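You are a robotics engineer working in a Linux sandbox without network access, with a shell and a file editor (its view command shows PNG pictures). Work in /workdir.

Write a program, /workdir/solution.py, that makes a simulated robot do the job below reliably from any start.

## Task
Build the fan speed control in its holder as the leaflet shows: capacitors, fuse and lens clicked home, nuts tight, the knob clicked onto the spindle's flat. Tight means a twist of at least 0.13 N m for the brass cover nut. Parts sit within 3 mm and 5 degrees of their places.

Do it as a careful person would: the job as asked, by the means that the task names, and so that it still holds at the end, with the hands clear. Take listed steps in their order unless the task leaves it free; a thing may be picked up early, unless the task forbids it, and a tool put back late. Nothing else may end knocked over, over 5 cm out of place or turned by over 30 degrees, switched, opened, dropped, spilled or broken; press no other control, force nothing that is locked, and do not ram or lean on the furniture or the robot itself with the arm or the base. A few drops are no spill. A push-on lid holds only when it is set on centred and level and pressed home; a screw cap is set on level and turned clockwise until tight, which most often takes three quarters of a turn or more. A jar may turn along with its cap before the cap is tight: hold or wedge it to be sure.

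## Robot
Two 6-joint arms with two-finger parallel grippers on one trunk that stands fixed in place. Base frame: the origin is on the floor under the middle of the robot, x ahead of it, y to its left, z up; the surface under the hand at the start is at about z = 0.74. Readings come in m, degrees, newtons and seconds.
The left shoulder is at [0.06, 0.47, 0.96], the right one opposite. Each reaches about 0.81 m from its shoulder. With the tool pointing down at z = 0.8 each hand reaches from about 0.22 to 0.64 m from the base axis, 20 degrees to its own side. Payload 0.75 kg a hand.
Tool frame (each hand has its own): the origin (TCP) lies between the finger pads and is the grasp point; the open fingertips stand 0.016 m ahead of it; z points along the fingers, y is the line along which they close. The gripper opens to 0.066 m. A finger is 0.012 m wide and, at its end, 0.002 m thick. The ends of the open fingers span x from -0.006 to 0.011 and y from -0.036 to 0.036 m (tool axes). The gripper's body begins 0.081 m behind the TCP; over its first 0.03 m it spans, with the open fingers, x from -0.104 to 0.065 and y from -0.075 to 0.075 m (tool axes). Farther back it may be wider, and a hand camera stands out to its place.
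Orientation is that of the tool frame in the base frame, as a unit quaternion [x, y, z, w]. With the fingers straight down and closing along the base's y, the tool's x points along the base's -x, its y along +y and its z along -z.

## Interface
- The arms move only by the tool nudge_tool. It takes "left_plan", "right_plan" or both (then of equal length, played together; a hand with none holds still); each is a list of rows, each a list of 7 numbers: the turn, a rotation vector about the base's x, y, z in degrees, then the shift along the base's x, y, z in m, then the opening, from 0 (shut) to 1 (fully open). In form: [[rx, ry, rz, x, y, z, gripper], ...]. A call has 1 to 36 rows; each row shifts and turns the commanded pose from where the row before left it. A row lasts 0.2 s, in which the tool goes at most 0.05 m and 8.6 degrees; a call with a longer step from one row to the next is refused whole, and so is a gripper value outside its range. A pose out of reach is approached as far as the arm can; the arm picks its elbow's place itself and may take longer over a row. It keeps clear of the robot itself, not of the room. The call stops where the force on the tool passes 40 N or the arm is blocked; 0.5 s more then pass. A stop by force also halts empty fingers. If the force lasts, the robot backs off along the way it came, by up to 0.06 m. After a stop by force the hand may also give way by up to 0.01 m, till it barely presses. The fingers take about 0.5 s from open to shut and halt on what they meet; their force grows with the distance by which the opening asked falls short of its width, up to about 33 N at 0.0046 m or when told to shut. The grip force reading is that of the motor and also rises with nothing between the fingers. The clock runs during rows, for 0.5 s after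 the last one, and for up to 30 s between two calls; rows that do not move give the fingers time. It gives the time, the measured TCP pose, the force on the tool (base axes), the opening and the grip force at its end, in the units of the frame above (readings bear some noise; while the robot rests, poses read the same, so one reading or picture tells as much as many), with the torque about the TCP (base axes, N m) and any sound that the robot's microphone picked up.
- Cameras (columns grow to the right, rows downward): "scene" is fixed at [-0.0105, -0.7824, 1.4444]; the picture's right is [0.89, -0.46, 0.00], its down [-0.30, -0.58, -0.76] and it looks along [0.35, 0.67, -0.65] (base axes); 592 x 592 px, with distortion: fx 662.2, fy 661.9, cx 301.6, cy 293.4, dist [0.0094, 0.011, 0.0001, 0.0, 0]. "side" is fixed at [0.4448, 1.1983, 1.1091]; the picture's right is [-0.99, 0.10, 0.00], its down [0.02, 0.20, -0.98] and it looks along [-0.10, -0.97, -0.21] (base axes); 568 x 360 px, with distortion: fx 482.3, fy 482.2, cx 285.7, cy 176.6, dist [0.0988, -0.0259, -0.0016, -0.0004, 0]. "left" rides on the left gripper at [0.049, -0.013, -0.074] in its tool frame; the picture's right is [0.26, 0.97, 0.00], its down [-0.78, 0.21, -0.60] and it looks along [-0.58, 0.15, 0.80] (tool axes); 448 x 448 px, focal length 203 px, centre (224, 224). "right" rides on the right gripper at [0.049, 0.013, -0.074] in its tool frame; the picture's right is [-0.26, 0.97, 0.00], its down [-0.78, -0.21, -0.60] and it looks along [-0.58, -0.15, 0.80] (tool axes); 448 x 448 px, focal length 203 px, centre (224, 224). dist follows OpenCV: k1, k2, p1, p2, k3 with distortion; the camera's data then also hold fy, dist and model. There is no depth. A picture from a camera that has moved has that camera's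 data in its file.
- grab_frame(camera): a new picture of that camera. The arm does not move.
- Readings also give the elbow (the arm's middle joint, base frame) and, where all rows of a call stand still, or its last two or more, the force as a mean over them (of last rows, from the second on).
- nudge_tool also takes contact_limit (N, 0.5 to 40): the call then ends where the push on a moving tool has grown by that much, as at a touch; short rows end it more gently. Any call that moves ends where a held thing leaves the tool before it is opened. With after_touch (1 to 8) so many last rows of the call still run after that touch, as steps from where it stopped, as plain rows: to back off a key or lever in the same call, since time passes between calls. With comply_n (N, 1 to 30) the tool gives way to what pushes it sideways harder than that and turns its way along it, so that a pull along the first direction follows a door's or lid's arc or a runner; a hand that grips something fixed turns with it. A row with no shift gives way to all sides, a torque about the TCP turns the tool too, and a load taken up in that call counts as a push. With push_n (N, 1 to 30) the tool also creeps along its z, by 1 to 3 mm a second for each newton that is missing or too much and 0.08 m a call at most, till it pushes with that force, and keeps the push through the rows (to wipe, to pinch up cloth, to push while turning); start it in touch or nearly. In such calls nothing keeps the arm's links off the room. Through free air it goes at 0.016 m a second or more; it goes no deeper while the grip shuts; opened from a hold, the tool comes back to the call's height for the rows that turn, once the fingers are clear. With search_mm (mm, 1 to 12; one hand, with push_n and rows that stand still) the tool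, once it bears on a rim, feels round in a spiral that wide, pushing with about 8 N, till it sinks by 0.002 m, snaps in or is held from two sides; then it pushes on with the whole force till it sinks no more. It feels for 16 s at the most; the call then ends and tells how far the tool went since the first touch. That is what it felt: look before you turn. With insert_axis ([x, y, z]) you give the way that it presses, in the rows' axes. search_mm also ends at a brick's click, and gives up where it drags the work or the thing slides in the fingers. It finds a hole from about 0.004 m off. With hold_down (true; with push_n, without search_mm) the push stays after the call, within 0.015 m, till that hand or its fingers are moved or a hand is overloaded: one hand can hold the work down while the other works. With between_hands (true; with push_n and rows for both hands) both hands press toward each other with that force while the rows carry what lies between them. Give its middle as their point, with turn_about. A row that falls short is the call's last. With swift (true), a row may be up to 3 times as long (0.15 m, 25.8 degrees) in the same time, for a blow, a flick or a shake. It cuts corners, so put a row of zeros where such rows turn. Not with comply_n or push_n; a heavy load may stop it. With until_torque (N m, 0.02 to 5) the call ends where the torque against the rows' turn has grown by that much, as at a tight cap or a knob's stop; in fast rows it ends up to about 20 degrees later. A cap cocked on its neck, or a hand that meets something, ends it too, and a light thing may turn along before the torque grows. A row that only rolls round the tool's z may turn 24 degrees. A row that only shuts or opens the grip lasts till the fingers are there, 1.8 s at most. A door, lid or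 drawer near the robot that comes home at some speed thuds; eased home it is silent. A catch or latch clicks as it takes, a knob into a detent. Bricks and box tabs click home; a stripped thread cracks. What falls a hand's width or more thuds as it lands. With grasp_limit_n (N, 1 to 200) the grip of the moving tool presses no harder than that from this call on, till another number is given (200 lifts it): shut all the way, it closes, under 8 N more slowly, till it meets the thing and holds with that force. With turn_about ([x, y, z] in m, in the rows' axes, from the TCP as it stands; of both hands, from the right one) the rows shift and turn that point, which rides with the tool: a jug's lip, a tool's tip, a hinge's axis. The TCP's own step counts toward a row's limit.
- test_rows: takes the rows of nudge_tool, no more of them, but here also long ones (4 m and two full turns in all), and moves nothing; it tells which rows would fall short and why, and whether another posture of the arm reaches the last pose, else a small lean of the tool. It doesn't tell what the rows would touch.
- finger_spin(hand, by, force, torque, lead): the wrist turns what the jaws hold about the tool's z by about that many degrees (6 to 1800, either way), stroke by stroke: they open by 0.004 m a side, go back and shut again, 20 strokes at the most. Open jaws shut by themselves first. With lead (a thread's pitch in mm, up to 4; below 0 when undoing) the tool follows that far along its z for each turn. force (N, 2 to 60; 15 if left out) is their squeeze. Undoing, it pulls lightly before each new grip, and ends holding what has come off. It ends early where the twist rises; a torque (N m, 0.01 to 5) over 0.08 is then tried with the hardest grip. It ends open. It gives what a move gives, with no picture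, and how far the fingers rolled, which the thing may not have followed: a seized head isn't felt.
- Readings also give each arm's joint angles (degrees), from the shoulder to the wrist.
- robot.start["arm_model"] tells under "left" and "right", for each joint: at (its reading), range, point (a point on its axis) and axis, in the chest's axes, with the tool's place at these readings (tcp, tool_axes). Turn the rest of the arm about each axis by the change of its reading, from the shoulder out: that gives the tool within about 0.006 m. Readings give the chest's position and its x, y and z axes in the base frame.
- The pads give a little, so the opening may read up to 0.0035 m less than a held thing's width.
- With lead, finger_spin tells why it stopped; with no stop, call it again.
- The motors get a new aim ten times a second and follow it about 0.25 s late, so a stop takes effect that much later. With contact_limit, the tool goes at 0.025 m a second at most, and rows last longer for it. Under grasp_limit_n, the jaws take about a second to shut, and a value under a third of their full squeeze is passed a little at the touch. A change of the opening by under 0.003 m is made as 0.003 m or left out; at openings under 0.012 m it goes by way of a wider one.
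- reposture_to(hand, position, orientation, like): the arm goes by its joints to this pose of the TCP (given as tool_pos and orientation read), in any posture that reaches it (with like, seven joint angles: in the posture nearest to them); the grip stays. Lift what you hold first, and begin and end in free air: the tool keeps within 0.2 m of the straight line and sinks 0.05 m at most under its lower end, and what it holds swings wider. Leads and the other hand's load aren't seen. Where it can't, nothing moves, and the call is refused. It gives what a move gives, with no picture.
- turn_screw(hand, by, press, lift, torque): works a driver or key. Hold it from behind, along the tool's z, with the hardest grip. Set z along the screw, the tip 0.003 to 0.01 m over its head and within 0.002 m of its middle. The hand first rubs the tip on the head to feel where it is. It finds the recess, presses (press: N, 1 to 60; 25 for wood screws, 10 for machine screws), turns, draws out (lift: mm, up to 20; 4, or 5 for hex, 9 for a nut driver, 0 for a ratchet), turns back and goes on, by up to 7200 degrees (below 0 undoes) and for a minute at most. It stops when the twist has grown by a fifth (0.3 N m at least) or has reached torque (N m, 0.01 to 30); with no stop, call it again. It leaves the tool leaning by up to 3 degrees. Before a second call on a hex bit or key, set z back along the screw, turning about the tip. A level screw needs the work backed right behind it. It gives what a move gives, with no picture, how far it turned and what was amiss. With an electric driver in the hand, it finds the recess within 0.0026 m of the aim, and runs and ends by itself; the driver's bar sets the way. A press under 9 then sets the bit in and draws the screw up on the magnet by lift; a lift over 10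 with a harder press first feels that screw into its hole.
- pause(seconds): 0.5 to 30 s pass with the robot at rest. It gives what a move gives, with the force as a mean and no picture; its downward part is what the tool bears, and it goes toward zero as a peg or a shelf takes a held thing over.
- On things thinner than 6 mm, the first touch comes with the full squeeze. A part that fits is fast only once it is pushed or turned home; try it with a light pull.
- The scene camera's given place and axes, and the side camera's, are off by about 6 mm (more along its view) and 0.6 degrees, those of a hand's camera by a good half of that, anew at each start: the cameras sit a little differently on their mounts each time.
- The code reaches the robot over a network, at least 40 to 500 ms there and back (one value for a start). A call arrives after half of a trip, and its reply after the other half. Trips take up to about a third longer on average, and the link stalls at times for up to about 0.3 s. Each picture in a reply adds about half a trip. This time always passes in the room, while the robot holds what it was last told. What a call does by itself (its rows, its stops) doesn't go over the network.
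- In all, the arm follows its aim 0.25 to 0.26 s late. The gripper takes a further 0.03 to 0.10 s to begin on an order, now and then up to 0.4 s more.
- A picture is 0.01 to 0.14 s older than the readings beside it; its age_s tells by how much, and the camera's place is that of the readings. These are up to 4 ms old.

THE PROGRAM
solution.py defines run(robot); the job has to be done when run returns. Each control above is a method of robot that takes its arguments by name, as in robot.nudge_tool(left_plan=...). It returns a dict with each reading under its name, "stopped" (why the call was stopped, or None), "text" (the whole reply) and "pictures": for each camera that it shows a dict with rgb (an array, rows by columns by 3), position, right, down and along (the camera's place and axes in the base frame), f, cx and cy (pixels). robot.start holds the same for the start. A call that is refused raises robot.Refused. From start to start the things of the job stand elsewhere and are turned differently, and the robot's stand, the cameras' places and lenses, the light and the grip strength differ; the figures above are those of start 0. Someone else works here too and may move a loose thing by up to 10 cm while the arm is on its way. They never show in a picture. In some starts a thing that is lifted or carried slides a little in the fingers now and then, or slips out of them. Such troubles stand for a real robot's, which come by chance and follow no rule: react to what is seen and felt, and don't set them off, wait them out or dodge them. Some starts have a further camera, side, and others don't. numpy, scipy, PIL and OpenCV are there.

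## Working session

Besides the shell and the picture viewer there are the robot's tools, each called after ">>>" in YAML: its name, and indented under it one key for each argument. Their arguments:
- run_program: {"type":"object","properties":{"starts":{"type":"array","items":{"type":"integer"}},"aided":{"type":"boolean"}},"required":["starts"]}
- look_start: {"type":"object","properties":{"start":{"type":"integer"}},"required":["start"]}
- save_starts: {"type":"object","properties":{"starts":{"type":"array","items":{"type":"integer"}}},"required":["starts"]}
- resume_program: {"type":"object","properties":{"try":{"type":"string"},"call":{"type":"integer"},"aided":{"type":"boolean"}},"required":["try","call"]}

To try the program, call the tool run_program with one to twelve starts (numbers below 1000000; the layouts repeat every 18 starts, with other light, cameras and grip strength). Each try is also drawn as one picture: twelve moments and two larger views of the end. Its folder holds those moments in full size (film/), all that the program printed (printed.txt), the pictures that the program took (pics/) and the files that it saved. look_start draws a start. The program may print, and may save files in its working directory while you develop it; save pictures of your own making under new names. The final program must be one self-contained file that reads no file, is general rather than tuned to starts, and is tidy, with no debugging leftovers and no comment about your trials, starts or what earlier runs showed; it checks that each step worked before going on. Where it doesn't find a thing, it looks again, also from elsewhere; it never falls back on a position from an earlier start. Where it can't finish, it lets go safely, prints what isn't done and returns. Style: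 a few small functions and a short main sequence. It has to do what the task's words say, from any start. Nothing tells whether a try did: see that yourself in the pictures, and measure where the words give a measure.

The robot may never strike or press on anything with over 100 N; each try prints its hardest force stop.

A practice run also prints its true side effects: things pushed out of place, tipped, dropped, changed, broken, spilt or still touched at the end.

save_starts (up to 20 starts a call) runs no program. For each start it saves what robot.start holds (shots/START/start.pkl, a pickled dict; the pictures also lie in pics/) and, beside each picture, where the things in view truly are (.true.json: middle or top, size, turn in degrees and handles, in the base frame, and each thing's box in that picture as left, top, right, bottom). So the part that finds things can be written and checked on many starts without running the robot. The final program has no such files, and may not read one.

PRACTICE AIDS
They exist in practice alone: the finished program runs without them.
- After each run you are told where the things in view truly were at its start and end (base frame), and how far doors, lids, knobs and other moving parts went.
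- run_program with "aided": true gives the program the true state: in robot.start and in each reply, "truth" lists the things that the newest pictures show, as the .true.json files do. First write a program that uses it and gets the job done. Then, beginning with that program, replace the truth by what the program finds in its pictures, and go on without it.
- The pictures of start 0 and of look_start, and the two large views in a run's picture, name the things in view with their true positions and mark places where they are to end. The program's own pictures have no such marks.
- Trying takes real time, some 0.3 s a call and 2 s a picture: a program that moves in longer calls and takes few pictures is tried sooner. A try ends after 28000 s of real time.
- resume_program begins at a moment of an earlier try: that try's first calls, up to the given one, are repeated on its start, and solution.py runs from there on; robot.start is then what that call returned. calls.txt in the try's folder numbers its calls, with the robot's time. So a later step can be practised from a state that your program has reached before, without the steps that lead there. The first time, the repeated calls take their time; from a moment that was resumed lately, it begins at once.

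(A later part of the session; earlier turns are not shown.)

```bash
cd /workdir/src; cat find.py main.py
```

```text
# ---------------------------------------------------------------- finding the parts

RANDOM = np.random.default_rng(0)


def map_furniture(room, views):
    """Find the table's outline, the leaflet and the parts board."""
    base = room.pose_of('base')
    green = cv2.morphologyEx(np.uint8(chart(views, [TABLE], TABLE_Z)[..., 0] > .4), cv2.MORPH_OPEN, np.ones((4, 4)))
    outline = cv2.approxPolyDP(cv2.convexHull(cv2.findNonZero(green)), 1, True)[:, 0]
    top = cv2.fillConvexPoly(0 * green, cv2.convexHull(outline), 1)
    room.inland = cv2.distanceTransform(np.pad(top, 1), cv2.DIST_L2, 5)[1:-1, 1:-1] * CHART_STEP
    yaw = np.degrees(np.arctan2(base[1, 0], base[0, 0]))
    behind = np.abs((CHART - base[:2, 3]) @ base[:2, 0] - .13) < .09
    guess, _ = spot(room.prepare(views, 'leaflet', 'wall'), LEAFLET_FOOT, (BACKDROP, TABLE), TABLE_Z, yaw + np.arange(-8, 9), behind)
    leaflet = refine(views, LEAFLET, guess, spread((6, 8, .3), (.1, .1, 1)), (9, 6, 4, 2)).pose
    table = Shape([Solid([(*CHART[i, j] / MM, z) for j, i in outline for z in (-30, -4)], TABLE, 999)])
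    room.things.update(leaflet=(LEAFLET, leaflet), wall=(WALL, leaflet), table=(table, shift(TABLE_Z * Z)))
    guess, match = spot(room.prepare(views), TRAY, (WOOD,), TRAY_Z, range(-90, 90, 3), top)
    fits = [refine(views, TRAY, guess @ turn(Z, half), spread((5, 5, 1), (.2, .2, 2)), (7, 4, 2, 1.5)) for half in (0, 180)]
    if match > .25:
        room.things['tray'] = (TRAY, max(fits, key=lambda fit: fit.share).pose)


def colour_evidence(views, part):
    """For each view and paint of the part, a picture that is above 0 for that paint and below 0 against it."""
    evidence = []
    for view in views:
        strange, maps = view.strangeness(), {}
        for paint in set(part.shape.patches[2]) - {BARE}:
            like = np.maximum(view.likeness(paint), .5 * strange) - .35
            maps[paint] = np.where(view.unexplained(paint) > 0, like, np.minimum(like, .5 * strange) - .1).astype(np.float32)
        evidence.append(maps)
    return evidence


def colour_match(views, evidence, part, poses):
    """For each pose, how much of the part's surface shows its paints, beside a part of its mean size that all does."""
    points, normals, paints = part.shape.patches
    placed, gain = apply(poses, points), 0
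    weights = np.where((paints == STEEL) & (part.paint != STEEL), .4, 1)
    for view, maps in zip(views, evidence):
        eye = unit(apply(inverse(poses), view.camera[:3, 3][None])[:, 0] - part.shape.middle)
        areas, pixels = np.maximum(eye @ normals.T, 0) * weights, view.project(placed)
        areas *= view.inside(pixels)
        for paint, picture in maps.items():
            gain = gain + (areas[:, paints == paint] * sample(picture, pixels[:, paints == paint])).sum(1)
    return gain / (len(views) * .65 * (np.linalg.norm(normals, axis=1) @ weights) / 4)


def rough_poses(views, evidence, part, poses, count, level):
    """Move the poses about, level or freely, till they match the colours; gives the best few and their matches."""
    poses, middle = poses @ shift(part.shape.middle), shift(-part.shape.middle)
    size = np.linalg.norm(part.shape.high - part.shape.middle)
    scale = np.r_[[3 * MM + size / 10] * 2, np.array([3 * MM, .15, .15]) * (not level), .15]
    for shrink in np.geomspace(1, .15, 10):
        steps = RANDOM.normal(size=(len(poses), 8 + 200 // len(poses), 6)) * scale * shrink
        steps[:, 0] = 0
        turns = Rotation.from_rotvec(steps[..., 3:].reshape(-1, 3)).as_matrix().reshape(steps.shape[:2] + (3, 3))
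        trials = pose(turns @ poses[:, None, :3, :3], poses[:, None, :3, 3] + steps[..., :3])
        lowest = (trials[..., 2, :3] @ (part.shape.corners - part.shape.middle).T).min(-1) + trials[..., 2, 3]
        trials[..., 2, 3] += np.maximum(TABLE_Z - MM - lowest, 0)
        scores = colour_match(views, evidence, part, trials.reshape(-1, 4, 4) @ middle).reshape(trials.shape[:2])
        poses, scores = trials[np.arange(len(poses)), scores.argmax(1)], scores.max(1)
        keep = distinct(part, poses, scores)[:max(count, int(len(poses) * .7))]
        poses, scores = poses[keep], scores[keep]
    return poses[:count] @ middle, scores[:count]


def resting_poses(room, part, rest, place):
    """The part at rest, turned all ways, with its first solid above the place and on whatever is there."""
    below = [thing for name, thing in room.things.items() if name in ('tray', 'base', 'contact disc', 'cover') and name != part.name]
    eye = np.r_[place[:2], 1]
    depths = cast(below, eye, unit(np.array([(x, y, -.25) for x, y in product((-4 * MM, 0, 4 * MM), repeat=2)])))[0]
    T = part.resting(rest, np.r_[0, 0, max(1 - np.median(depths), TABLE_Z)])
    return shift(eye - Z) @ turn(Z, np.arange(0, 360, 20)) @ shift(-apply(T, part.shape.middles[0]) * [1, 1, 0]) @ T


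def distinct(part, poses, scores):
    """Indices of the poses, best first, without those that are turned nearly like a better one."""
    keep = []
    for k in np.argsort(-scores):
        if not keep or turn_apart(part.look_alikes, poses[k], poses[keep]).min() > 18:
            keep.append(k)
    return keep


def turn_apart(twins, T, others):
    """Degrees between a pose and others, at the twin that is nearest."""
    traces = np.einsum('tij,...ij->...t', (T @ twins)[:, :3, :3], others[..., :3, :3])
    return np.degrees(np.arccos(np.clip((traces.max(-1) - 1) / 2, -1, 1)))


def views_of(views, point, count):
    """The views that show the point best."""
    def merit(view):
        pixel = view.project(point)
        seen = view.inside(pixel, 15) and view.expected[int(pixel[1]) // 4, int(pixel[0]) // 4] not in (FINGER, BACKDROP)
        return seen / np.linalg.norm(point - view.camera[:3, 3])
    return [view for view in sorted(views, key=merit, reverse=True)[:count] if merit(view)]


def candidates(room, views, part):
    """Where the views show something like the part: (match, pose), best first."""
    room.prepare(views, part.name)
    size = np.sqrt(np.prod(np.sort(part.shape.high - part.shape.low)[1:])) / CHART_STEP / 3
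    peaks = []
    for height in (TABLE_Z, TRAY_Z, BASE_Z):
        top = min(apply(part.resting(part.rests[0], height * Z), part.shape.solids[0].corners)[:, 2].max(), height + .04)
        like = chart(views, [part.paint], .7 * top + .3 * height)[..., 0] * (room.inland > 0)
        score = cv2.GaussianBlur(like, (0, 0), size) - .7 * cv2.GaussianBlur(like, (0, 0), 2.5 * size)
        peaks += [(score[i, j], *CHART[i, j], height) for i, j in np.argwhere((score == cv2.dilate(score, np.ones((7, 7)))) & (score > .02))]
    found, places = [], []
    for score, *place in sorted(peaks, reverse=True):
        near = views_of(views, np.array(place), 4)
        if near and len(found) < 4 and score > .35 * max(peaks)[0] and all(np.linalg.norm(np.subtract(place, other)[:2]) > .018 for other in places):
            starts = np.concatenate([resting_poses(room, part, rest, place) for rest in part.rests[:2]])
            poses, scores = rough_poses(near, colour_evidence(near, part), part, starts, 1, True)
            found.append((scores[0], poses[0]))
            places.append(place)
    return sorted(found, key=lambda find: -find[0])


def line_evidence(views, part, T):
    """How well the part's thin lines (pins, pointer) stand out where this pose shows them; below 0 if they don't."""
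    total = 0.
    for view, (start, end) in product(views, part.lines):
        points, eye = apply(T, np.linspace(start, end, 6)), view.camera[:3, 3]
        pixels, distance = view.project(points), np.linalg.norm(points - eye, axis=1)
        scale = view.focal / distance.mean()
        across = unit(pixels[-1] - pixels[0]) @ [[0, 1], [-1, 0]] * scale * MM
        seen = view.inside(pixels) & (cast(view.hiders + [(part.shape, T)], eye, view.rays(pixels))[0] > distance - 2.5 * MM)
        profile = np.sqrt(sample(view.rgb, pixels[:, None] + np.arange(-3, 3.1, .5)[:, None] * across))
        if seen.sum() > 2:
            profile = profile[seen].mean(0)
            ridge = np.minimum(*[np.linalg.norm(profile[4:9] - flank, axis=1) for flank in (profile[:5], profile[8:])]).max()
            total += (min(ridge, 3) - .8) * np.linalg.norm(pixels[-1] - pixels[0]) / np.linalg.norm(end - start) / 1500
    return total


def off_place(room, part, T):
    """How far this pose of the part is from its place: to the side and upward in m, and turned in degrees."""
    home = room.pose_of('base') @ part.place
    way = apply(T, part.shape.middle) - apply(home, part.shape.middle)
    tilt = np.degrees(np.arccos(np.clip((part.twins[:, 2, 2] * T[2, 2]).max(), -1, 1)))
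    return np.linalg.norm(way[:2]), way[2], tilt if part.round else turn_apart(part.twins, T, home)


def unrest(room, part, T):
    """A penalty for a pose that floats, sinks into something, leans on nothing or is an unusual one to rest in."""
    if off_place(room, part, T)[0] < 4 * MM:
        return 0
    points = apply(T, part.shape.skin_points)
    gaps = [points[:, 2].min() - TABLE_Z] + [shape.distance(apply(inverse(U), points)).min()
                                             for name, (shape, U) in room.things.items() if name not in (part.name, 'table')]
    first, second = np.sort(gaps)[:2] / MM
    lean = min(np.linalg.norm((part.twins[:, :3, :3] @ T[2, :3]) - rest[2, :3], axis=1).min() for rest in part.rests)
    unusual = min(abs(T[2, 2] - part.rests[0][2, 2]), 1.5)
    return min(.03 * max(abs(first) - 1, 0), .2) + min(lean, .1) * (.3 + (second > 3)) + .05 * unusual


def fit_part(room, views, part, guess):
    """The pose near the guess that best matches edges and colours in the views, and how well it does."""
    evidence, place = colour_evidence(room.prepare(views, part.name), part), apply(guess, part.shape.middles[0])
    level, free, reaches = spread((4, 4, .5), (.5, .5, 12)), spread(4, 12), (7, 5, 3, 2, 1.5)
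    fits, middle = [], shift(part.shape.middles[0])
    if off_place(room, part, guess)[0] < 4 * MM:
        fits.append(refine(views, part.shape, guess, free, reaches))
    for rest in part.rests:
        poses = rough_poses(views, evidence, part, resting_poses(room, part, rest, place), 2, True)[0]
        fits += [refine(views, part.shape, T, level, reaches) for T in poses]
    leans = pose(Rotation.from_rotvec(RANDOM.normal(size=(54, 3)) * [.5, .5, 0]).as_matrix(), place + 3 * MM * Z) @ shift(-place)
    starts = leans @ np.tile(resting_poses(room, part, part.rests[0], place), (3, 1, 1))
    fits += [refine(views, part.shape, T, free, reaches) for T in rough_poses(views, evidence, part, starts, 5, False)[0]]
    if part.pointed:
        pointed = [max(fit.pose @ turn(Z, np.arange(0, 360, 8)), key=lambda T: line_evidence(views, part, T)) for fit in fits]
        fits = [refine(views, part.shape, T, free if k else level, reaches[1:]) for k, T in enumerate(pointed)]
    length = np.median([fit.length for fit in fits]) + 2
    match = lambda fit: colour_match(views, evidence, part, fit.pose[None])[0]
    merit = lambda fit: ((fit.share - .3) * fit.length / length + .3 * match(fit) - unrest(room, part, fit.pose)
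                         + .03 * line_evidence(views, part, fit.pose))
    best = max(fits, key=merit)
    if len(part.twins) > 1:
        others = [best.pose @ middle @ turn(axis, 180) @ inverse(middle) for axis in (X, Y)]
    elif part.pointed:
        others = []
    else:
        others = best.pose @ middle @ turn(Z, np.arange(20, 360, 20)) @ inverse(middle)
        others = others[np.argsort(-colour_match(views, evidence, part, others))[:6]]
    prior = free if unrest(room, part, best.pose) > .02 else level
    best = max([best] + [refine(views, part.shape, T, prior, reaches[1:]) for T in others], key=merit)
    return best.pose, best.share, match(best)


def find_among(room, views, part):
    """Place the part where the views show it best; False if they don't show it."""
    found = candidates(room, views, part)
    fits = [fit_part(room, views_of(views, apply(T, part.shape.middle), 4) or views, part, T)
            for match, T in found if match > max(found[0][0] - .2, 0)]
    fits = [fit for fit in fits if fit[1] > .33 and fit[2] > .1]
    if fits:
        room.things[part.name] = (part.shape, max(fits, key=lambda fit: fit[1] + .5 * fit[2])[0])
    report('find', part.name, [(round(float(f[1]), 2), round(float(f[2]), 2)) for f in fits])
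    return bool(fits)


def nearest_arm(room, point):
    return min(room.arms, key=lambda arm: np.linalg.norm(point - arm.shoulder))


def inspect(room, part, least_share=.33):
    """Look at the part from close by and from three sides; False if it isn't where it was."""
    guess, views = room.pose_of(part.name), []
    middle, size = apply(guess, part.shape.middle), np.linalg.norm(part.shape.high - part.shape.middle)
    for extra in (.02, 0, 0):
        arm = nearest_arm(room, middle)
        arm.opening = FULL_WIDTH
        view = look_at(room, arm, middle, .115 + size * .8 + extra, views, -.3)
        views += [view] if view else []
    if not views:
        return False
    T, share, match = fit_part(room, views, part, guess)
    if np.linalg.norm(apply(T, part.shape.middle) - middle) > 8 * MM:
        T, share, match = max([(T, share, match), fit_part(room, views, part, T)], key=lambda fit: fit[1])
    report('inspect', part.name, len(views), share, match, views=views, part=part, T=T)
    if share < least_share or match < .2 and off_place(room, part, T)[0] > 4 * MM:
        return False
    sunk = TABLE_Z - apply(T, part.shape.corners)[:, 2].min()
    room.things[part.name] = (part.shape, shift(max(sunk, 0) * Z) @ T)
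    return True


def locate(room, part):
    """Make sure where the part is: look where it was, then round about, then all over the table."""
    if part.name in room.things:
        if inspect(room, part, .42):
            return
        middle = apply(room.things.pop(part.name)[1], part.shape.middle) * [1, 1, 0] + TRAY_Z * Z
        with room.careful():
            views = [look_at(room, nearest_arm(room, middle + step), middle + step, .22)
                     for step in .06 * np.array([-X, Y, X, -Y])]
        if find_among(room, [view for view in views if view], part) and inspect(room, part):
            return
    room.things.pop(part.name, None)
    with room.careful():
        views = survey(room, room.arms[0]) + survey(room, room.arms[1])
    if not (find_among(room, views, part) and inspect(room, part)):
        room.things.pop(part.name, None)
        raise Setback(f'the {part.name} is not to be seen')


# ---------------------------------------------------------------- the job

def deliver(room, part, carry):
    """Seat the held part, let go of it and make sure that it sits right."""
    try:
        seat(room, carry.arm, part, inverse(room.pose_of('base')) @ carry.target)
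    except Setback:
        if not (part.clicks and carry.arm.clicked):
            raise
    if part.clicks:
        room.fitted.add(part.name)
    let_go(room, carry.arm, part)
    if not part.clicks:
        see_placed(room, carry.arm, part)
        if not in_place(room, part):
            raise Setback(f'the {part.name} does not sit right')


def carry_on(room, part):
    """Take the part one carry nearer its place; True once it sits there."""
    locate(room, part)
    if not part.clicks and in_place(room, part):
        return True
    carry = None if lying_on(room, part) else next_carry(room, part, room.pose_of('base') @ part.place)
    if carry is None:
        make_room(room, part)
        return False
    report('carry', part.name, carry.arm.side, carry.width * 1e3, describe(carry.pick), describe(carry.target @ carry.grasp), carry.last)
    tool = approach(room, part, carry)
    with room.trying(part, carry.grasp):
        pick(room, part, carry, tool)
        if carry.last:
            deliver(room, part, carry)
        else:
            put(room, carry.arm, part, carry.target)
    return carry.last


def install(room, part):
    """One go at fitting the part; True once it is fitted."""
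    if part.name not in room.fitted and not carry_on(room, part):
        return False
    if part in NUTS:
        checkpoint(room, 'on', part.name)
        tighten(room, part)
    room.fitted.add(part.name)
    room.things[part.name] = (part.shape, room.pose_of('base') @ part.place)
    return True


def keep_at(room, step, *what):
    """Repeat the step till it is through; after a setback free the hands and begin anew."""
    for _ in range(12):
        try:
            for arm in room.arms:
                free_hand(room, arm)
            if step(room, *what):
                return True
        except Setback as setback:
            print(f'Setback: {setback}.')
            report('SETBACK', str(setback))
            checkpoint(room, 'setback')
    return False


def withdraw(room):
    for arm in room.arms:
        free_hand(room, arm)
        room.park(arm)
    return True


def run(robot):
    room = Room(robot)
    if keep_at(room, get_to_know):
        checkpoint(room, 'known')
        for part in PARTS:
            if not keep_at(room, install, part):
                break
            checkpoint(room, 'done', part.name)
    keep_at(room, withdraw)
    missing = [part.name for part in PARTS if part.name not in room.fitted]
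    print(f'Not fitted: {", ".join(missing)}.' if missing else 'The fan speed control is built.')
```

```bash
cd /workdir/src; cat work.py; cat ../dev.py
```

```text
# ---------------------------------------------------------------- picking up and putting down

def see_load(room, arm, part, fresh=False):
    """Check how the part sits in the fingers; what is known of that is only given up for a much better match."""
    view, = room.prepare([arm.look()], part.name)
    tool = arm.tool
    held, pinch = tool @ arm.load[1], apply(tool, FINGERTIP)
    across = unit(np.cross(tool[:3, 1], pinch - view.camera[:3, 3]))
    frame = pose(np.c_[across, tool[:3, 1], np.cross(across, tool[:3, 1])])

    def fit(lean, freedom, reaches):
        T = shift(pinch) @ turn(tool[:3, 1], lean) @ shift(-pinch) @ held
        lever = np.block([[np.eye(3), -cross_matrix(pinch - T[:3, 3])], [np.zeros((3, 3)), np.eye(3)]])
        return refine([view], part.shape, T, lever.T @ spread(*freedom, frame) @ lever, reaches)

    kept = fit(0, (.01, .01), (1.5,))
    shifted = fit(0, ((2, .3, .01), (.5, .01, .5)), (12, 8, 5, 3, 2, 1.5))
    turned = max((fit(lean, ((1, .3, .02), (.5, 8, .5)), (9, 6, 4, 2, 1.5)) for lean in (0, 14, -14, 30, -30)),
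                 key=lambda fit: fit.share)
    best = shifted if shifted.share > kept.share + (0 if fresh else .1) else kept
    best = turned if turned.share > max(kept.share, shifted.share) + .2 else best
    report('load', part.name, [f is best for f in (kept, shifted, turned)].index(True), np.array([f.share for f in (kept, shifted, turned)]), mmdeg(step_between(arm.load[1], inverse(tool) @ best.pose)), views=[view], part=part, T=best.pose, held=held)
    if best.share < .2:
        raise Setback(f'the {part.name} does not show in the fingers as it should')
    arm.load = (part.shape, inverse(tool) @ best.pose)
    if turn_apart(np.eye(4)[None], held, best.pose) > 7:
        raise Setback(f'the {part.name} has turned in the fingers')
    return view


def approach(room, part, carry):
    """Bring the open hand before the part; gives the tool pose to grip it at, as now seen."""
    arm, before = carry.arm, room.pose_of(part.name)
    room.take_turn(arm)
    arm.opening = max(carry.opening, .045)
    room.travel(arm, arm.joints(carry.pick @ shift(-BACK_OFF * Z)))
    views = room.prepare([arm.look()], part.name)
    fit = refine(views, part.shape, before, spread((1.5, 1.5, .3), (.1, .1, 2)), (7, 5, 3, 2, 1.5))
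    report('approach', part.name, fit.share, mmdeg(step_between(before, fit.pose)), views=views, part=part, T=fit.pose)
    if fit.share < .3:
        raise Setback(f'the {part.name} is not where it was')
    return fit.pose @ inverse(before) @ carry.pick


def pick(room, part, carry, tool):
    arm, arm.opening = carry.arm, carry.opening
    Stroke(arm, tool, FINGERTIP).reach(tool, (1.1, 1.1, 1.6))
    arm.grip(0)
    report('gripped', arm.width * 1e3, carry.width * 1e3)
    if not -3 * MM - carry.width / 20 < arm.width - carry.width < 2 * MM:
        arm.grip(carry.opening)
        raise Setback(f'the fingers missed the {part.name}')
    off = step_between(shift(FINGERTIP), inverse(arm.tool) @ tool @ shift(FINGERTIP)) * [1, 0, 1, 0, 1, 0]
    arm.load, arm.heard = (part.shape, nudged(shift(FINGERTIP), off) @ inverse(carry.grasp @ shift(FINGERTIP))), ''
    del room.things[part.name]
    arm.glide(shift(lift_for(part) * Z) @ arm.tool, .2)
    see_load(room, arm, part, fresh=True)


def let_go(room, arm, part):
    room.things[part.name] = (part.shape, arm.tool @ arm.load[1])
    arm.load = None
    arm.grip(arm.width + 6.5 * MM)
    arm.glide(arm.tool @ shift(-BACK_OFF * Z), .25)


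def put(room, arm, part, target):
    """Set the part down on the table."""
    room.travel(arm, arm.joints(shift(25 * MM * Z) @ target @ inverse(arm.load[1])))
    tool = shift(3 * MM * Z) @ target @ inverse(arm.load[1])
    stroke = Stroke(arm, tool, apply(arm.load[1], part.shape.middle))
    stroke.reach(tool, 2, 2)
    stroke.go(3.5 * MM)
    report('put', mmdeg(step_between(target, arm.tool @ arm.load[1])))
    let_go(room, arm, part)


def free_hand(room, arm):
    """After a setback: rise from whatever is near, and set down what the hand still holds."""
    part = next((part for part in PARTS if arm.load and part.shape is arm.load[0]), None)
    if part and arm.width < 2.5 * MM:
        room.things[part.name] = (part.shape, part.resting(part.rests[0], np.r_[apply(arm.tool, FINGERTIP)[:2], TABLE_Z]))
        part = arm.load = None
    if not part and arm.opening == 0:
        arm.grip(arm.width + 10 * MM)
    if room.clearance(arm, arm.q, arm.width, arm.load)[0] < 8 * MM:
        try:
            arm.glide(shift(lift_for(part or PARTS[0]) * Z) @ arm.tool, .2)
        except Setback:
            if part:
                let_go(room, arm, part)
            raise
    if part:
        put(room, arm, part, free_stop(room, arm, part))


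def loose_beside(room, part, within):
    """The other loose parts that come this near the part, nearest first."""
    points = apply(room.pose_of(part.name), part.shape.skin_points)
    gaps = {other: other.shape.distance(apply(inverse(room.pose_of(other.name)), points)).min() for other in PARTS
            if other is not part and other.name in room.things.keys() - room.fitted}
    return sorted((other for other in gaps if gaps[other] < within), key=gaps.get)


def lying_on(room, part):
    return [other for other in loose_beside(room, part, 5 * MM) if np.isfinite(
        cast([room.things[part.name]], apply(room.pose_of(other.name), other.shape.middle), -Z[None])[0][0])]


def make_room(room, part):
    """Move what lies on the part to a free spot; else the part itself, else what lies beside it."""
    for other in lying_on(room, part) or [part, *loose_beside(room, part, 25 * MM)]:
        if other is not part:
            locate(room, other)
        carry = any_carry(room, other)
        if carry:
            report('aside', other.name, carry.arm.side, carry.width * 1e3, describe(carry.pick))
            tool = approach(room, other, carry)
            with room.trying(other, carry.grasp):
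                pick(room, other, carry, tool)
            return put(room, carry.arm, other, free_stop(room, carry.arm, other))
    raise Setback(f'no hand gets at the {part.name}')


# ---------------------------------------------------------------- fitting

HOVER = 2.5 * MM


def see_assembly(room, view):
    """The base's pose as this picture has it, judged by the cover once that is on."""
    name, shape = ('cover', room.things['cover'][0]) if 'cover' in room.fitted else ('base', BASE)
    others = [thing for key, thing in room.things.items() if key != name]
    loads = [(arm.load[0], arm.tool @ arm.load[1]) for arm in room.arms if arm.load]
    view.expect(others + loads + [(HOLDER, room.pose_of('base'))])
    fit = refine([view], shape, room.pose_of(name), spread((1.2, 1.2, .2), (.05, .05, .4)), (6, 4, 3, 2, 1.5))
    report('assembly', fit.share, mmdeg(step_between(room.pose_of(name), fit.pose)), views=[view], shape=name, T=fit.pose)
    return fit.pose if fit.share > .3 else room.pose_of(name)


def hover(room, arm, part, place):
    """Bring the part just over its place. Gives the stroke that does so, and the place as now seen."""
    above = lambda home: shift((part.entry + HOVER) * Z) @ home @ inverse(arm.load[1])
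    room.travel(arm, arm.joints(shift(2 * Stroke.LENGTH * Z) @ above(room.pose_of('base') @ place)))
    home = see_assembly(room, see_load(room, arm, part)) @ place
    stroke = Stroke(arm, above(home), arm.load[1][:3, 3])
    stroke.reach(above(home), (.7, .7, 1.2), 3)
    missed = stroke.miss(above(home))
    home = see_assembly(room, see_load(room, arm, part)) @ place
    stroke.correct(stroke.miss(above(home)) - missed)
    return stroke, home


def feelers(part, radii):
    """Steps aside from the place, and turns, at which to feel for it: first none, then a spiral of these radii."""
    radii = np.r_[0, 0, 0, radii]
    count = np.arange(len(radii))
    return np.c_[radii[:, None] * MM * turn(Z, 137.5 * count)[:, :3, 0], np.zeros((len(radii), 2)),
                 np.radians(part.wiggle) * (count % 3 - 1) * radii]


def push_in(part, stroke, height, rim, aimed):
    """Follow the part down while it gives way, then press it. True if it is home."""
    arm, bottom = stroke.arm, part.entry + HOVER
    while stroke.depth < bottom and height() < rim + HOVER - stroke.depth + 1.5 * MM and not arm.clicked:
        stroke.press(min(stroke.depth + max(2.5 * MM, part.entry / 6), bottom), 2.5)
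        report('lowered', stroke.depth * 1e3, height() * 1e3, arm.force)
    for force in (8, 15, 19, 23, 27) if part.clicks else (5,):
        entered = height() < rim - 2 * MM
        if arm.clicked or not (entered or aimed and force <= 15):
            break
        stroke.press(stroke.depth, force)
        report('press', force, height() * 1e3, arm.force)
    low = height() < part.slack + rim - part.entry
    if low or entered or aimed:
        stroke.press(stroke.depth, 0)
    return arm.clicked if part.clicks else low


def feel_home(arm, part, stroke, home, steps):
    """Try the steps with light strokes, and push the part home where it enters. True if it is in."""
    height = lambda: (arm.tool @ arm.load[1])[2, 3] - home[2, 3]
    landings, sunk = [part.entry], 0
    for step, following in zip(steps, np.roll(steps, -1, 0)):
        stroke.go(HOVER + 2.5 * MM, 2.5)
        miss = stroke.miss(nudged(home, step) @ inverse(arm.load[1])) * [1, 1, 0, 0, 0, 1]
        report('peck', step[:2] * 1e3, mmdeg(step_between(home, arm.tool @ arm.load[1])), arm.force)
        landings.append(height())
        rim = max(part.entry, np.percentile(landings, 70, method='lower'))
        if push_in(part, stroke, height, rim, np.linalg.norm(miss[:2]) < 1.3 * MM):
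            return True
        sunk += height() < rim - part.entry / 2
        if sunk == 3:
            return not part.clicks
        stroke.correct(.5 * miss + following - step)
    return False


def seat(room, arm, part, place):
    """Feel for the part's place; failing that, rise, look afresh and feel more widely."""
    for radii in np.linspace(.7, 1.9, 7), np.linspace(1.2, 3, 10):
        if feel_home(arm, part, *hover(room, arm, part, place), feelers(part, radii)):
            return
        arm.glide(shift(lift_for(part) * Z) @ arm.tool, .2)
    raise Setback(f'the {part.name} does not go home')


def in_place(room, part):
    aside, above, turned = off_place(room, part, room.pose_of(part.name))
    report('off', part.name, aside * 1e3, above * 1e3, turned)
    if part.name in room.screwed:
        return aside < 10 * MM
    return aside < 2.5 * MM and above < max(part.slack, 3.5 * MM) and turned < 4.5


def see_placed(room, arm, part):
    """Measure the part against the assembly, from two sides."""
    home, views = room.pose_of('base') @ part.place, [arm.look()]
    arm.opening = FULL_WIDTH
    views += filter(None, [look_at(room, arm, apply(home, part.shape.middle), .125 + part.shape.radii.max() * .8, views, -.3)])
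    for view in views:
        view.camera = room.pose_of('base') @ inverse(see_assembly(room, view)) @ view.camera
    room.prepare(views, part.name)
    guesses = [shift(share * part.entry * Z) @ home for share in (0, .4, 1)]
    guesses += list(home @ turn(Z, [-40, -20, 20, 40])) if part.name == 'spindle' else []
    fits = [refine(views, part.shape, guess, spread(2, (3, 3, 6)), (7, 5, 3, 2, 1.5)) for guess in guesses]
    best = max(fits, key=lambda fit: (fit.share - .3) * fit.length)
    report('placed', part.name, np.array([f.share for f in fits]), mmdeg(step_between(home, best.pose)), truth_of(part, home), views=views, part=part, T=best.pose)
    if best.share < .33:
        raise Setback(f'the {part.name} does not show in its place')
    room.things[part.name] = (part.shape, best.pose)


# ---------------------------------------------------------------- turning the nuts

NUT_OPENING = 28 * MM
TIGHT = .11  # N m over the running twist; the pads slip at about twice as much


def sweep_for(room, part):
    """The arm, and its tool poses in a row, that turn the nut clockwise as far as may be in one go.
    A nearly straight elbow is hard to steer, so that way counts for less."""
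    headings, best = np.arange(360, -360, -5), (0,)
    centre = apply(room.pose_of(part.name), 18 * MM * Z)
    for arm, tilt, flip, (elbow, worth) in product(room.arms, range(0, 56, 5), (0, 180), ((35, 1), (28, .55))):
        tools = hand_pose(centre, headings, tilt, flip) @ shift(4 * MM * Z - FINGERTIP)
        q = arm.joints(tools)
        good = (strain(q) < 1.6) & (q[:, 2] > elbow) & np.r_[True, np.abs(np.diff(q, axis=0)).max(1) < 12]
        if good.any():
            good[good] = room.clearance(arm, q[good], NUT_OPENING, ignore=[part.name], far=5 * MM) > 3 * MM
        for run in np.split(np.arange(len(q)), np.flatnonzero(~good)):
            run = run[1:][max(0, len(run) - 31) // 2:][:30]
            if len(run) > 4:
                best = max(best, ((len(run) - 2) * worth * (1 - tilt / 200), arm, tools[run]), key=lambda option: option[0])
    if len(best) == 1:
        raise Setback(f'no hand can turn the {part.name}')
    return best[1:]


def see_nut(room, arm, part):
    """Where the nut's foot is now."""
    views = room.prepare([arm.look()], part.name)
    fit = refine(views, part.shape, room.pose_of(part.name), spread(1, .1), (4, 3, 2, 1.5))
    report('nut', fit.share, off_place(room, part, fit.pose)[1] * 1e3, truth_of(part, fit.pose), views=views, part=part, T=fit.pose)
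    if fit.share < .3:
        raise Setback(f'the {part.name} does not show on its stud')
    room.things[part.name] = (part.shape, shift(fit.pose[:3, 3]))
    return fit.pose[:3, 3]


def turn_hand(arm, foot, angles, limits):
    """Turn the hand about the nut in short pulls, till the twist passes the pull's limit. Gives the twists."""
    start, twists = arm.tool, []
    gripping = arm.opening == 0
    for pull, limit in zip(angles, limits):
        path = shift(foot - 3 * MM * gripping * Z) @ turn(Z, pull) @ shift(-foot) @ start
        arm.follow(arm.joints(path), .9, free=not gripping)
        twists.append(arm.twist(limit - TIGHT / 2))
        if twists[-1] > limit:
            break
    report('turned', arm.width * 1e3, np.array(twists), np.array(limits), apply(inverse(start), foot + 18 * MM * Z) * 1e3,
           apply(inverse(arm.tool), foot + 18 * MM * Z) * 1e3, (arm.tool - start)[2, 3] * 1e3)
    return twists


def tighten(room, part):
    """Run the nut down stroke by stroke, till three strokes in a row end with the hardest grip slipping on it."""
    foot = room.pose_of(part.name)[:3, 3]
    room.things[part.name] = (part.shape, shift(foot))
    arm, tools = sweep_for(room, part)
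    report('sweep', arm.side, len(tools) * 5, describe(tools[0]), describe(tools[-1]), arm.joints(tools)[:, 2].min())
    room.take_turn(arm)
    arm.opening = NUT_OPENING
    room.travel(arm, arm.joints(tools[0] @ shift(-BACK_OFF * Z)))
    tools, foot = shift(-foot) @ tools, see_nut(room, arm, part)
    room.screwed.add(part.name)
    angles = np.array_split(-5. * np.arange(1, len(tools)), (len(tools) + 5) // 7)
    running, firm, lag = [], 0, np.zeros(3)
    for _ in range(10 * 72 // len(tools) + 4):
        miss = apply(shift(foot) @ tools[0], FINGERTIP) - apply(arm.tool, FINGERTIP)
        if np.linalg.norm(miss) > 4 * MM:
            Stroke(arm, shift(foot) @ tools[0], FINGERTIP).reach(shift(foot) @ tools[0], (1.5, 1.5, 2))
        if running:
            lag += .5 * miss.clip(-4 * MM, 4 * MM)
            arm.grip(0)
        down = running and off_place(room, part, shift(foot))[1] < 2.5 * MM
        limits = np.median(running, 0) + TIGHT if down else np.full(len(angles), np.inf)
        twists = turn_hand(arm, foot, angles, limits)
        running += [] if down else [twists]
        firm = firm + 1 if (twists > limits[:len(twists)]).any() else 0
        arm.grip(NUT_OPENING)
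        if firm == 3:
            return arm.glide(arm.tool @ shift(-BACK_OFF * Z), .25)
        arm.follow(arm.joints(shift(foot + lag) @ tools[sum(map(len, angles[:len(twists)]))::-1]))
        foot = see_nut(room, arm, part)
    raise Setback(f'the {part.name} does not come tight')


import pickle, time, traceback, re, os
np.set_printoptions(suppress=True, linewidth=200, precision=2)
LOG = []
QUIET = {'sight', 'survey', 'close', 'mount'}
NV = [0]
def _vd(view):
    if not hasattr(view, 'file'):
        NV[0] += 1; view.file = os.path.abspath('v%d.png' % NV[0]); cv2.imwrite(view.file, view.picture['rgb'], [cv2.IMWRITE_PNG_COMPRESSION, 1])
    return dict(pic={k: v for k, v in view.picture.items() if k != 'rgb'}, file=view.file, camera=view.camera, colour=view.table_colour, hand=view.hand, truth=view.truth)
class Abort(Exception): pass
COUNT = {}
def report(*words, view=None, views=None, part=None, **data):
    if words[0] not in QUIET: print('%5.0f' % CLOCK[0], *[round(float(w), 2) if isinstance(w, (float, np.floating)) else w for w in words], flush=True)
    if words[0] in ('SETBACK', 'carry', 'aside'):
        key = (words[0], len(ROOM[0].fitted)); COUNT[key] = COUNT.get(key, 0) + 1
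        if COUNT[key] > (7 if words[0] == 'carry' else 3) or CLOCK[0] > 4300: raise Abort(key)
    if view is not None or data or views or words[0] == 'SETBACK':
        entry = dict(kind='report', new=1, tag=words[0], words=words, t=CLOCK[0], **data)
        if view is not None: entry.update(_vd(view))
        if views: entry.update(views=[_vd(v) for v in views])
        if ROOM: entry.update(things={n: T for n, (s, T) in ROOM[0].things.items()})
        if part: entry.update(part=part.name)
        LOG.append(entry)
CLOCK, TRUTH, ROOM, REPLY = [0.], [None], [], [None]
MOUNT0 = {}
_View_init, _look, _read, _Arm_init, _Room_init = View.__init__, Arm.look, Arm.read, Arm.__init__, Room.__init__
def _vi(self, picture, *a):
    _View_init(self, picture, *a); self.picture = picture
View.__init__ = _vi
def _ri(self, robot):
    _Room_init(self, robot); ROOM[:] = [self]
Room.__init__ = _ri
_KEYS = set()
class _Spy:
    def __init__(s, robot): s._r = robot
    def __getattr__(s, n):
        f = getattr(s._r, n)
        if not callable(f) or isinstance(f, type): return f
        def g(**k):
            r = f(**k); NCALL[0] += 1; CLOCK[0] = r.get('clock', CLOCK[0]) or CLOCK[0]; TRUTH[0] = r.get('truth') or TRUTH[0]; REPLY[0] = r
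            for key in set(r) - _KEYS:
                if len(_KEYS) > 15 and not re.search('mean force|joints allow|taken|heard', key): print('   new key', key, str(r[key])[:200] if key not in ('truth', 'pictures') else '')
            _KEYS.update(r)
            heard = [l for l in r['text'].split('\n') if re.search('sound|heard|click|thud|crack', l.lower())]
            if heard: print('%5.0f' % CLOCK[0], 'SOUND', heard)
            if r.get('stopped'): print('%5.0f' % CLOCK[0], 'STOPPED', r['stopped'])
            return r
        return g
def _ai(self, robot, side):
    _Arm_init(self, _Spy(robot), side); MOUNT0[side] = self.mount; TRUTH[0] = robot.start.get('truth')
Arm.__init__ = _ai
def _lk(self):
    v = _look(self); v.hand = dict(side=self.side, tool=self.tool, width=self.width, q=self.q); v.truth = TRUTH[0]; return v
Arm.look = _lk
def _rd(self, reply):
    _read(self, reply)
    if hasattr(self, 'mount'): LOG.append(dict(kind='move', h=self.side, q=self.q, aim=self.aim, T=self.tool, F=self.force, M=self.torque, w=self.width, t=CLOCK[0]))
Arm.read = _rd
_command = Arm.command
def _cm(self, aims, **o):
    _command(self, aims, **o); LOG[-1].update(aim=self.aim, sent=True, load=self.load is not None)
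Arm.command = _cm
def dump(): pickle.dump(LOG, open('log.pkl', 'wb'))
def truth(name, tr=None):
    tr = tr or TRUTH[0] or []; tr = tr['things'] if isinstance(tr, dict) else tr
    return [t for t in tr if name in t['name']]
def describe(T):
    z = T[:3, 2]; return 'h%.0f t%.0f %s' % (np.degrees(np.arctan2(z[1], z[0])), np.degrees(np.arccos(-z[2])), 'top' if T[2, 0] > 0 else 'low')
def mmdeg(step): return step * np.repeat([1e3, 57.3], 3)

NCALL = [0]
def checkpoint(room, *tag):
    shapes = {n: s.corners for n, (s, T) in room.things.items() if n == 'table'}
    arms = [{k: v for k, v in vars(a).items() if k not in ('robot', 'load')} for a in room.arms]
    loads = [a.load and ([p.name for p in PARTS if p.shape is a.load[0]][0], a.load[1]) for a in room.arms]
    extra = {k: v for k, v in vars(room).items() if k not in ('arms', 'things')}
    pickle.dump(dict(n=NCALL[0], clock=CLOCK[0], poses={n: T for n, (s, T) in room.things.items()}, shapes=shapes, arms=arms, loads=loads, extra=extra, tag=tag), open(f'ck{NCALL[0]}.pkl', 'wb'))
    print('%5.0f' % CLOCK[0], 'CK', NCALL[0], *tag, flush=True)
def restore(robot, path):
    d = pickle.load(open(path, 'rb')); room = Room.__new__(Room); ROOM[:] = [room]
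    shapes = dict(base=FIXTURE, tray=TRAY, leaflet=LEAFLET, wall=WALL, stand=STAND, table=Shape([Solid(d['shapes']['table'] / MM, TABLE, 999)]), **{p.name: p.shape for p in PARTS})
    room.things = {n: (shapes[n], T) for n, T in d['poses'].items()}; room.screwed = set(); room.failed_grasps = {p.name: [] for p in PARTS}; vars(room).update(d['extra']); room.arms = []
    for state, load in zip(d['arms'], d['loads']):
        a = Arm.__new__(Arm); vars(a).update(state); a.robot = _Spy(robot); a.load = load and (shapes[load[0]], load[1]); room.arms.append(a)
    NCALL[0], CLOCK[0] = d['n'], d['clock']
    return room, d['tag']
def resumed(robot):
    """The checkpoint that fits the clock of a resumed try."""
    import glob
    clock = robot.start.get('clock') or 0
    if clock < 1: return None
    for path in sorted(glob.glob('/workdir/runs/*/ck*.pkl'), reverse=True):
        d = pickle.load(open(path, 'rb'))
        if abs(d['clock'] - clock) < 1.5 and d['shapes']:
            print('resumed', path); return restore(robot, path)
    raise SystemExit('no checkpoint at %s' % clock)
TN={'blue capacitor':'blue film','yellow capacitor':'yellow film','red capacitor':'red film','contact disc':'disc','cover':'cream','near nut':'nut','far nut':'nut'}
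def truth_of(part, T):
    t = min(truth(TN.get(part.name, part.name)), key=lambda t: np.linalg.norm(t['centre'] - T[:3, 3]), default=None)
    return t and (t['centre'], t['yaw'], t['tilt'])
_run, _Room = run, Room
def run(robot):
    global Room, get_to_know
    t0 = time.time(); got = resumed(robot)
    if got: Room, get_to_know = (lambda robot: got[0]), (lambda room: True)
    try: _run(robot)
    except Abort as a: print('ABORT', a)
    except Exception: traceback.print_exc(file=__import__('sys').stdout)
    finally:
        dump(); print('real', time.time() - t0, 'cpu', time.process_time())
    print(' ' * 2500)
```

```bash
cd /workdir; w(){ awk -v a=$2 -v b=$3 '$1+0>=a && $1+0<=b' runs/019_start$1/printed.txt | grep -v -E "stroke|assembly" | cut -c1-170 | sed 's/  */ /g'; }; grep -E "carry|SETBACK|CK|aside" runs/019_start13/printed.txt | cut -c1-150; echo; grep -E "carry|SETBACK|CK|aside" runs/019_start15/printed.txt | cut -c1-150
```

```text
  178 CK 79 known
  226 carry blue capacitor right 33.6 h43 t15 top h90 t15 top False
  304 carry blue capacitor left 33.6 h-90 t45 low h-2 t45 top True
  396 CK 138 done blue capacitor
  417 carry yellow capacitor right 29.8 h78 t1 low h-135 t0 top False
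  494 carry yellow capacitor right 20.9 h-44 t37 top h-0 t53 low False
  569 carry yellow capacitor left 11.4 h-91 t45 low h-86 t45 top True
  885 SETBACK the yellow capacitor does not go home
  885 CK 298 setback
  926 carry yellow capacitor left 11.4 h31 t38 top h-87 t53 low True
 1215 SETBACK the yellow capacitor does not go home
 1215 CK 408 setback
 1254 carry yellow capacitor left 11.4 h49 t45 low h-86 t45 top True
 1551 SETBACK the yellow capacitor does not go home
 1551 CK 525 setback
 1591 carry yellow capacitor left 11.4 h45 t38 top h-87 t53 low True
 1875 SETBACK the yellow capacitor does not go home
ABORT ('SETBACK', 1)

  196 CK 80 known
  244 carry blue capacitor right 23.7 h-54 t31 top h90 t60 low False
  332 carry blue capacitor left 13.5 h-0 t45 low h-89 t45 top True
  442 CK 149 done blue capacitor
  454 carry yellow capacitor left 20.9 h-153 t30 top h-135 t60 low False
  547 carry yellow capacitor left 11.4 h-34 t45 low h-89 t45 top True
  620 CK 202 done yellow capacitor
  639 carry red capacitor right 25.7 h-5 t38 low h1 t52 top True
  752 CK 247 done red capacitor
  770 carry fuse right 33.7 h-31 t0 low h75 t0 low False
  770 SETBACK no free way for the right arm
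  770 CK 253 setback
  796 carry fuse right 33.7 h-81 t0 low h75 t0 low False
  796 SETBACK no free way for the right arm
  796 CK 259 setback
  828 carry fuse right 33.7 h-79 t1 low h75 t0 low False
  828 SETBACK no free way for the right arm
  828 CK 265 setback
  864 carry fuse right 33.7 h-81 t1 low h75 t0 low False
  864 SETBACK no free way for the right arm
ABORT ('SETBACK', 3)
```

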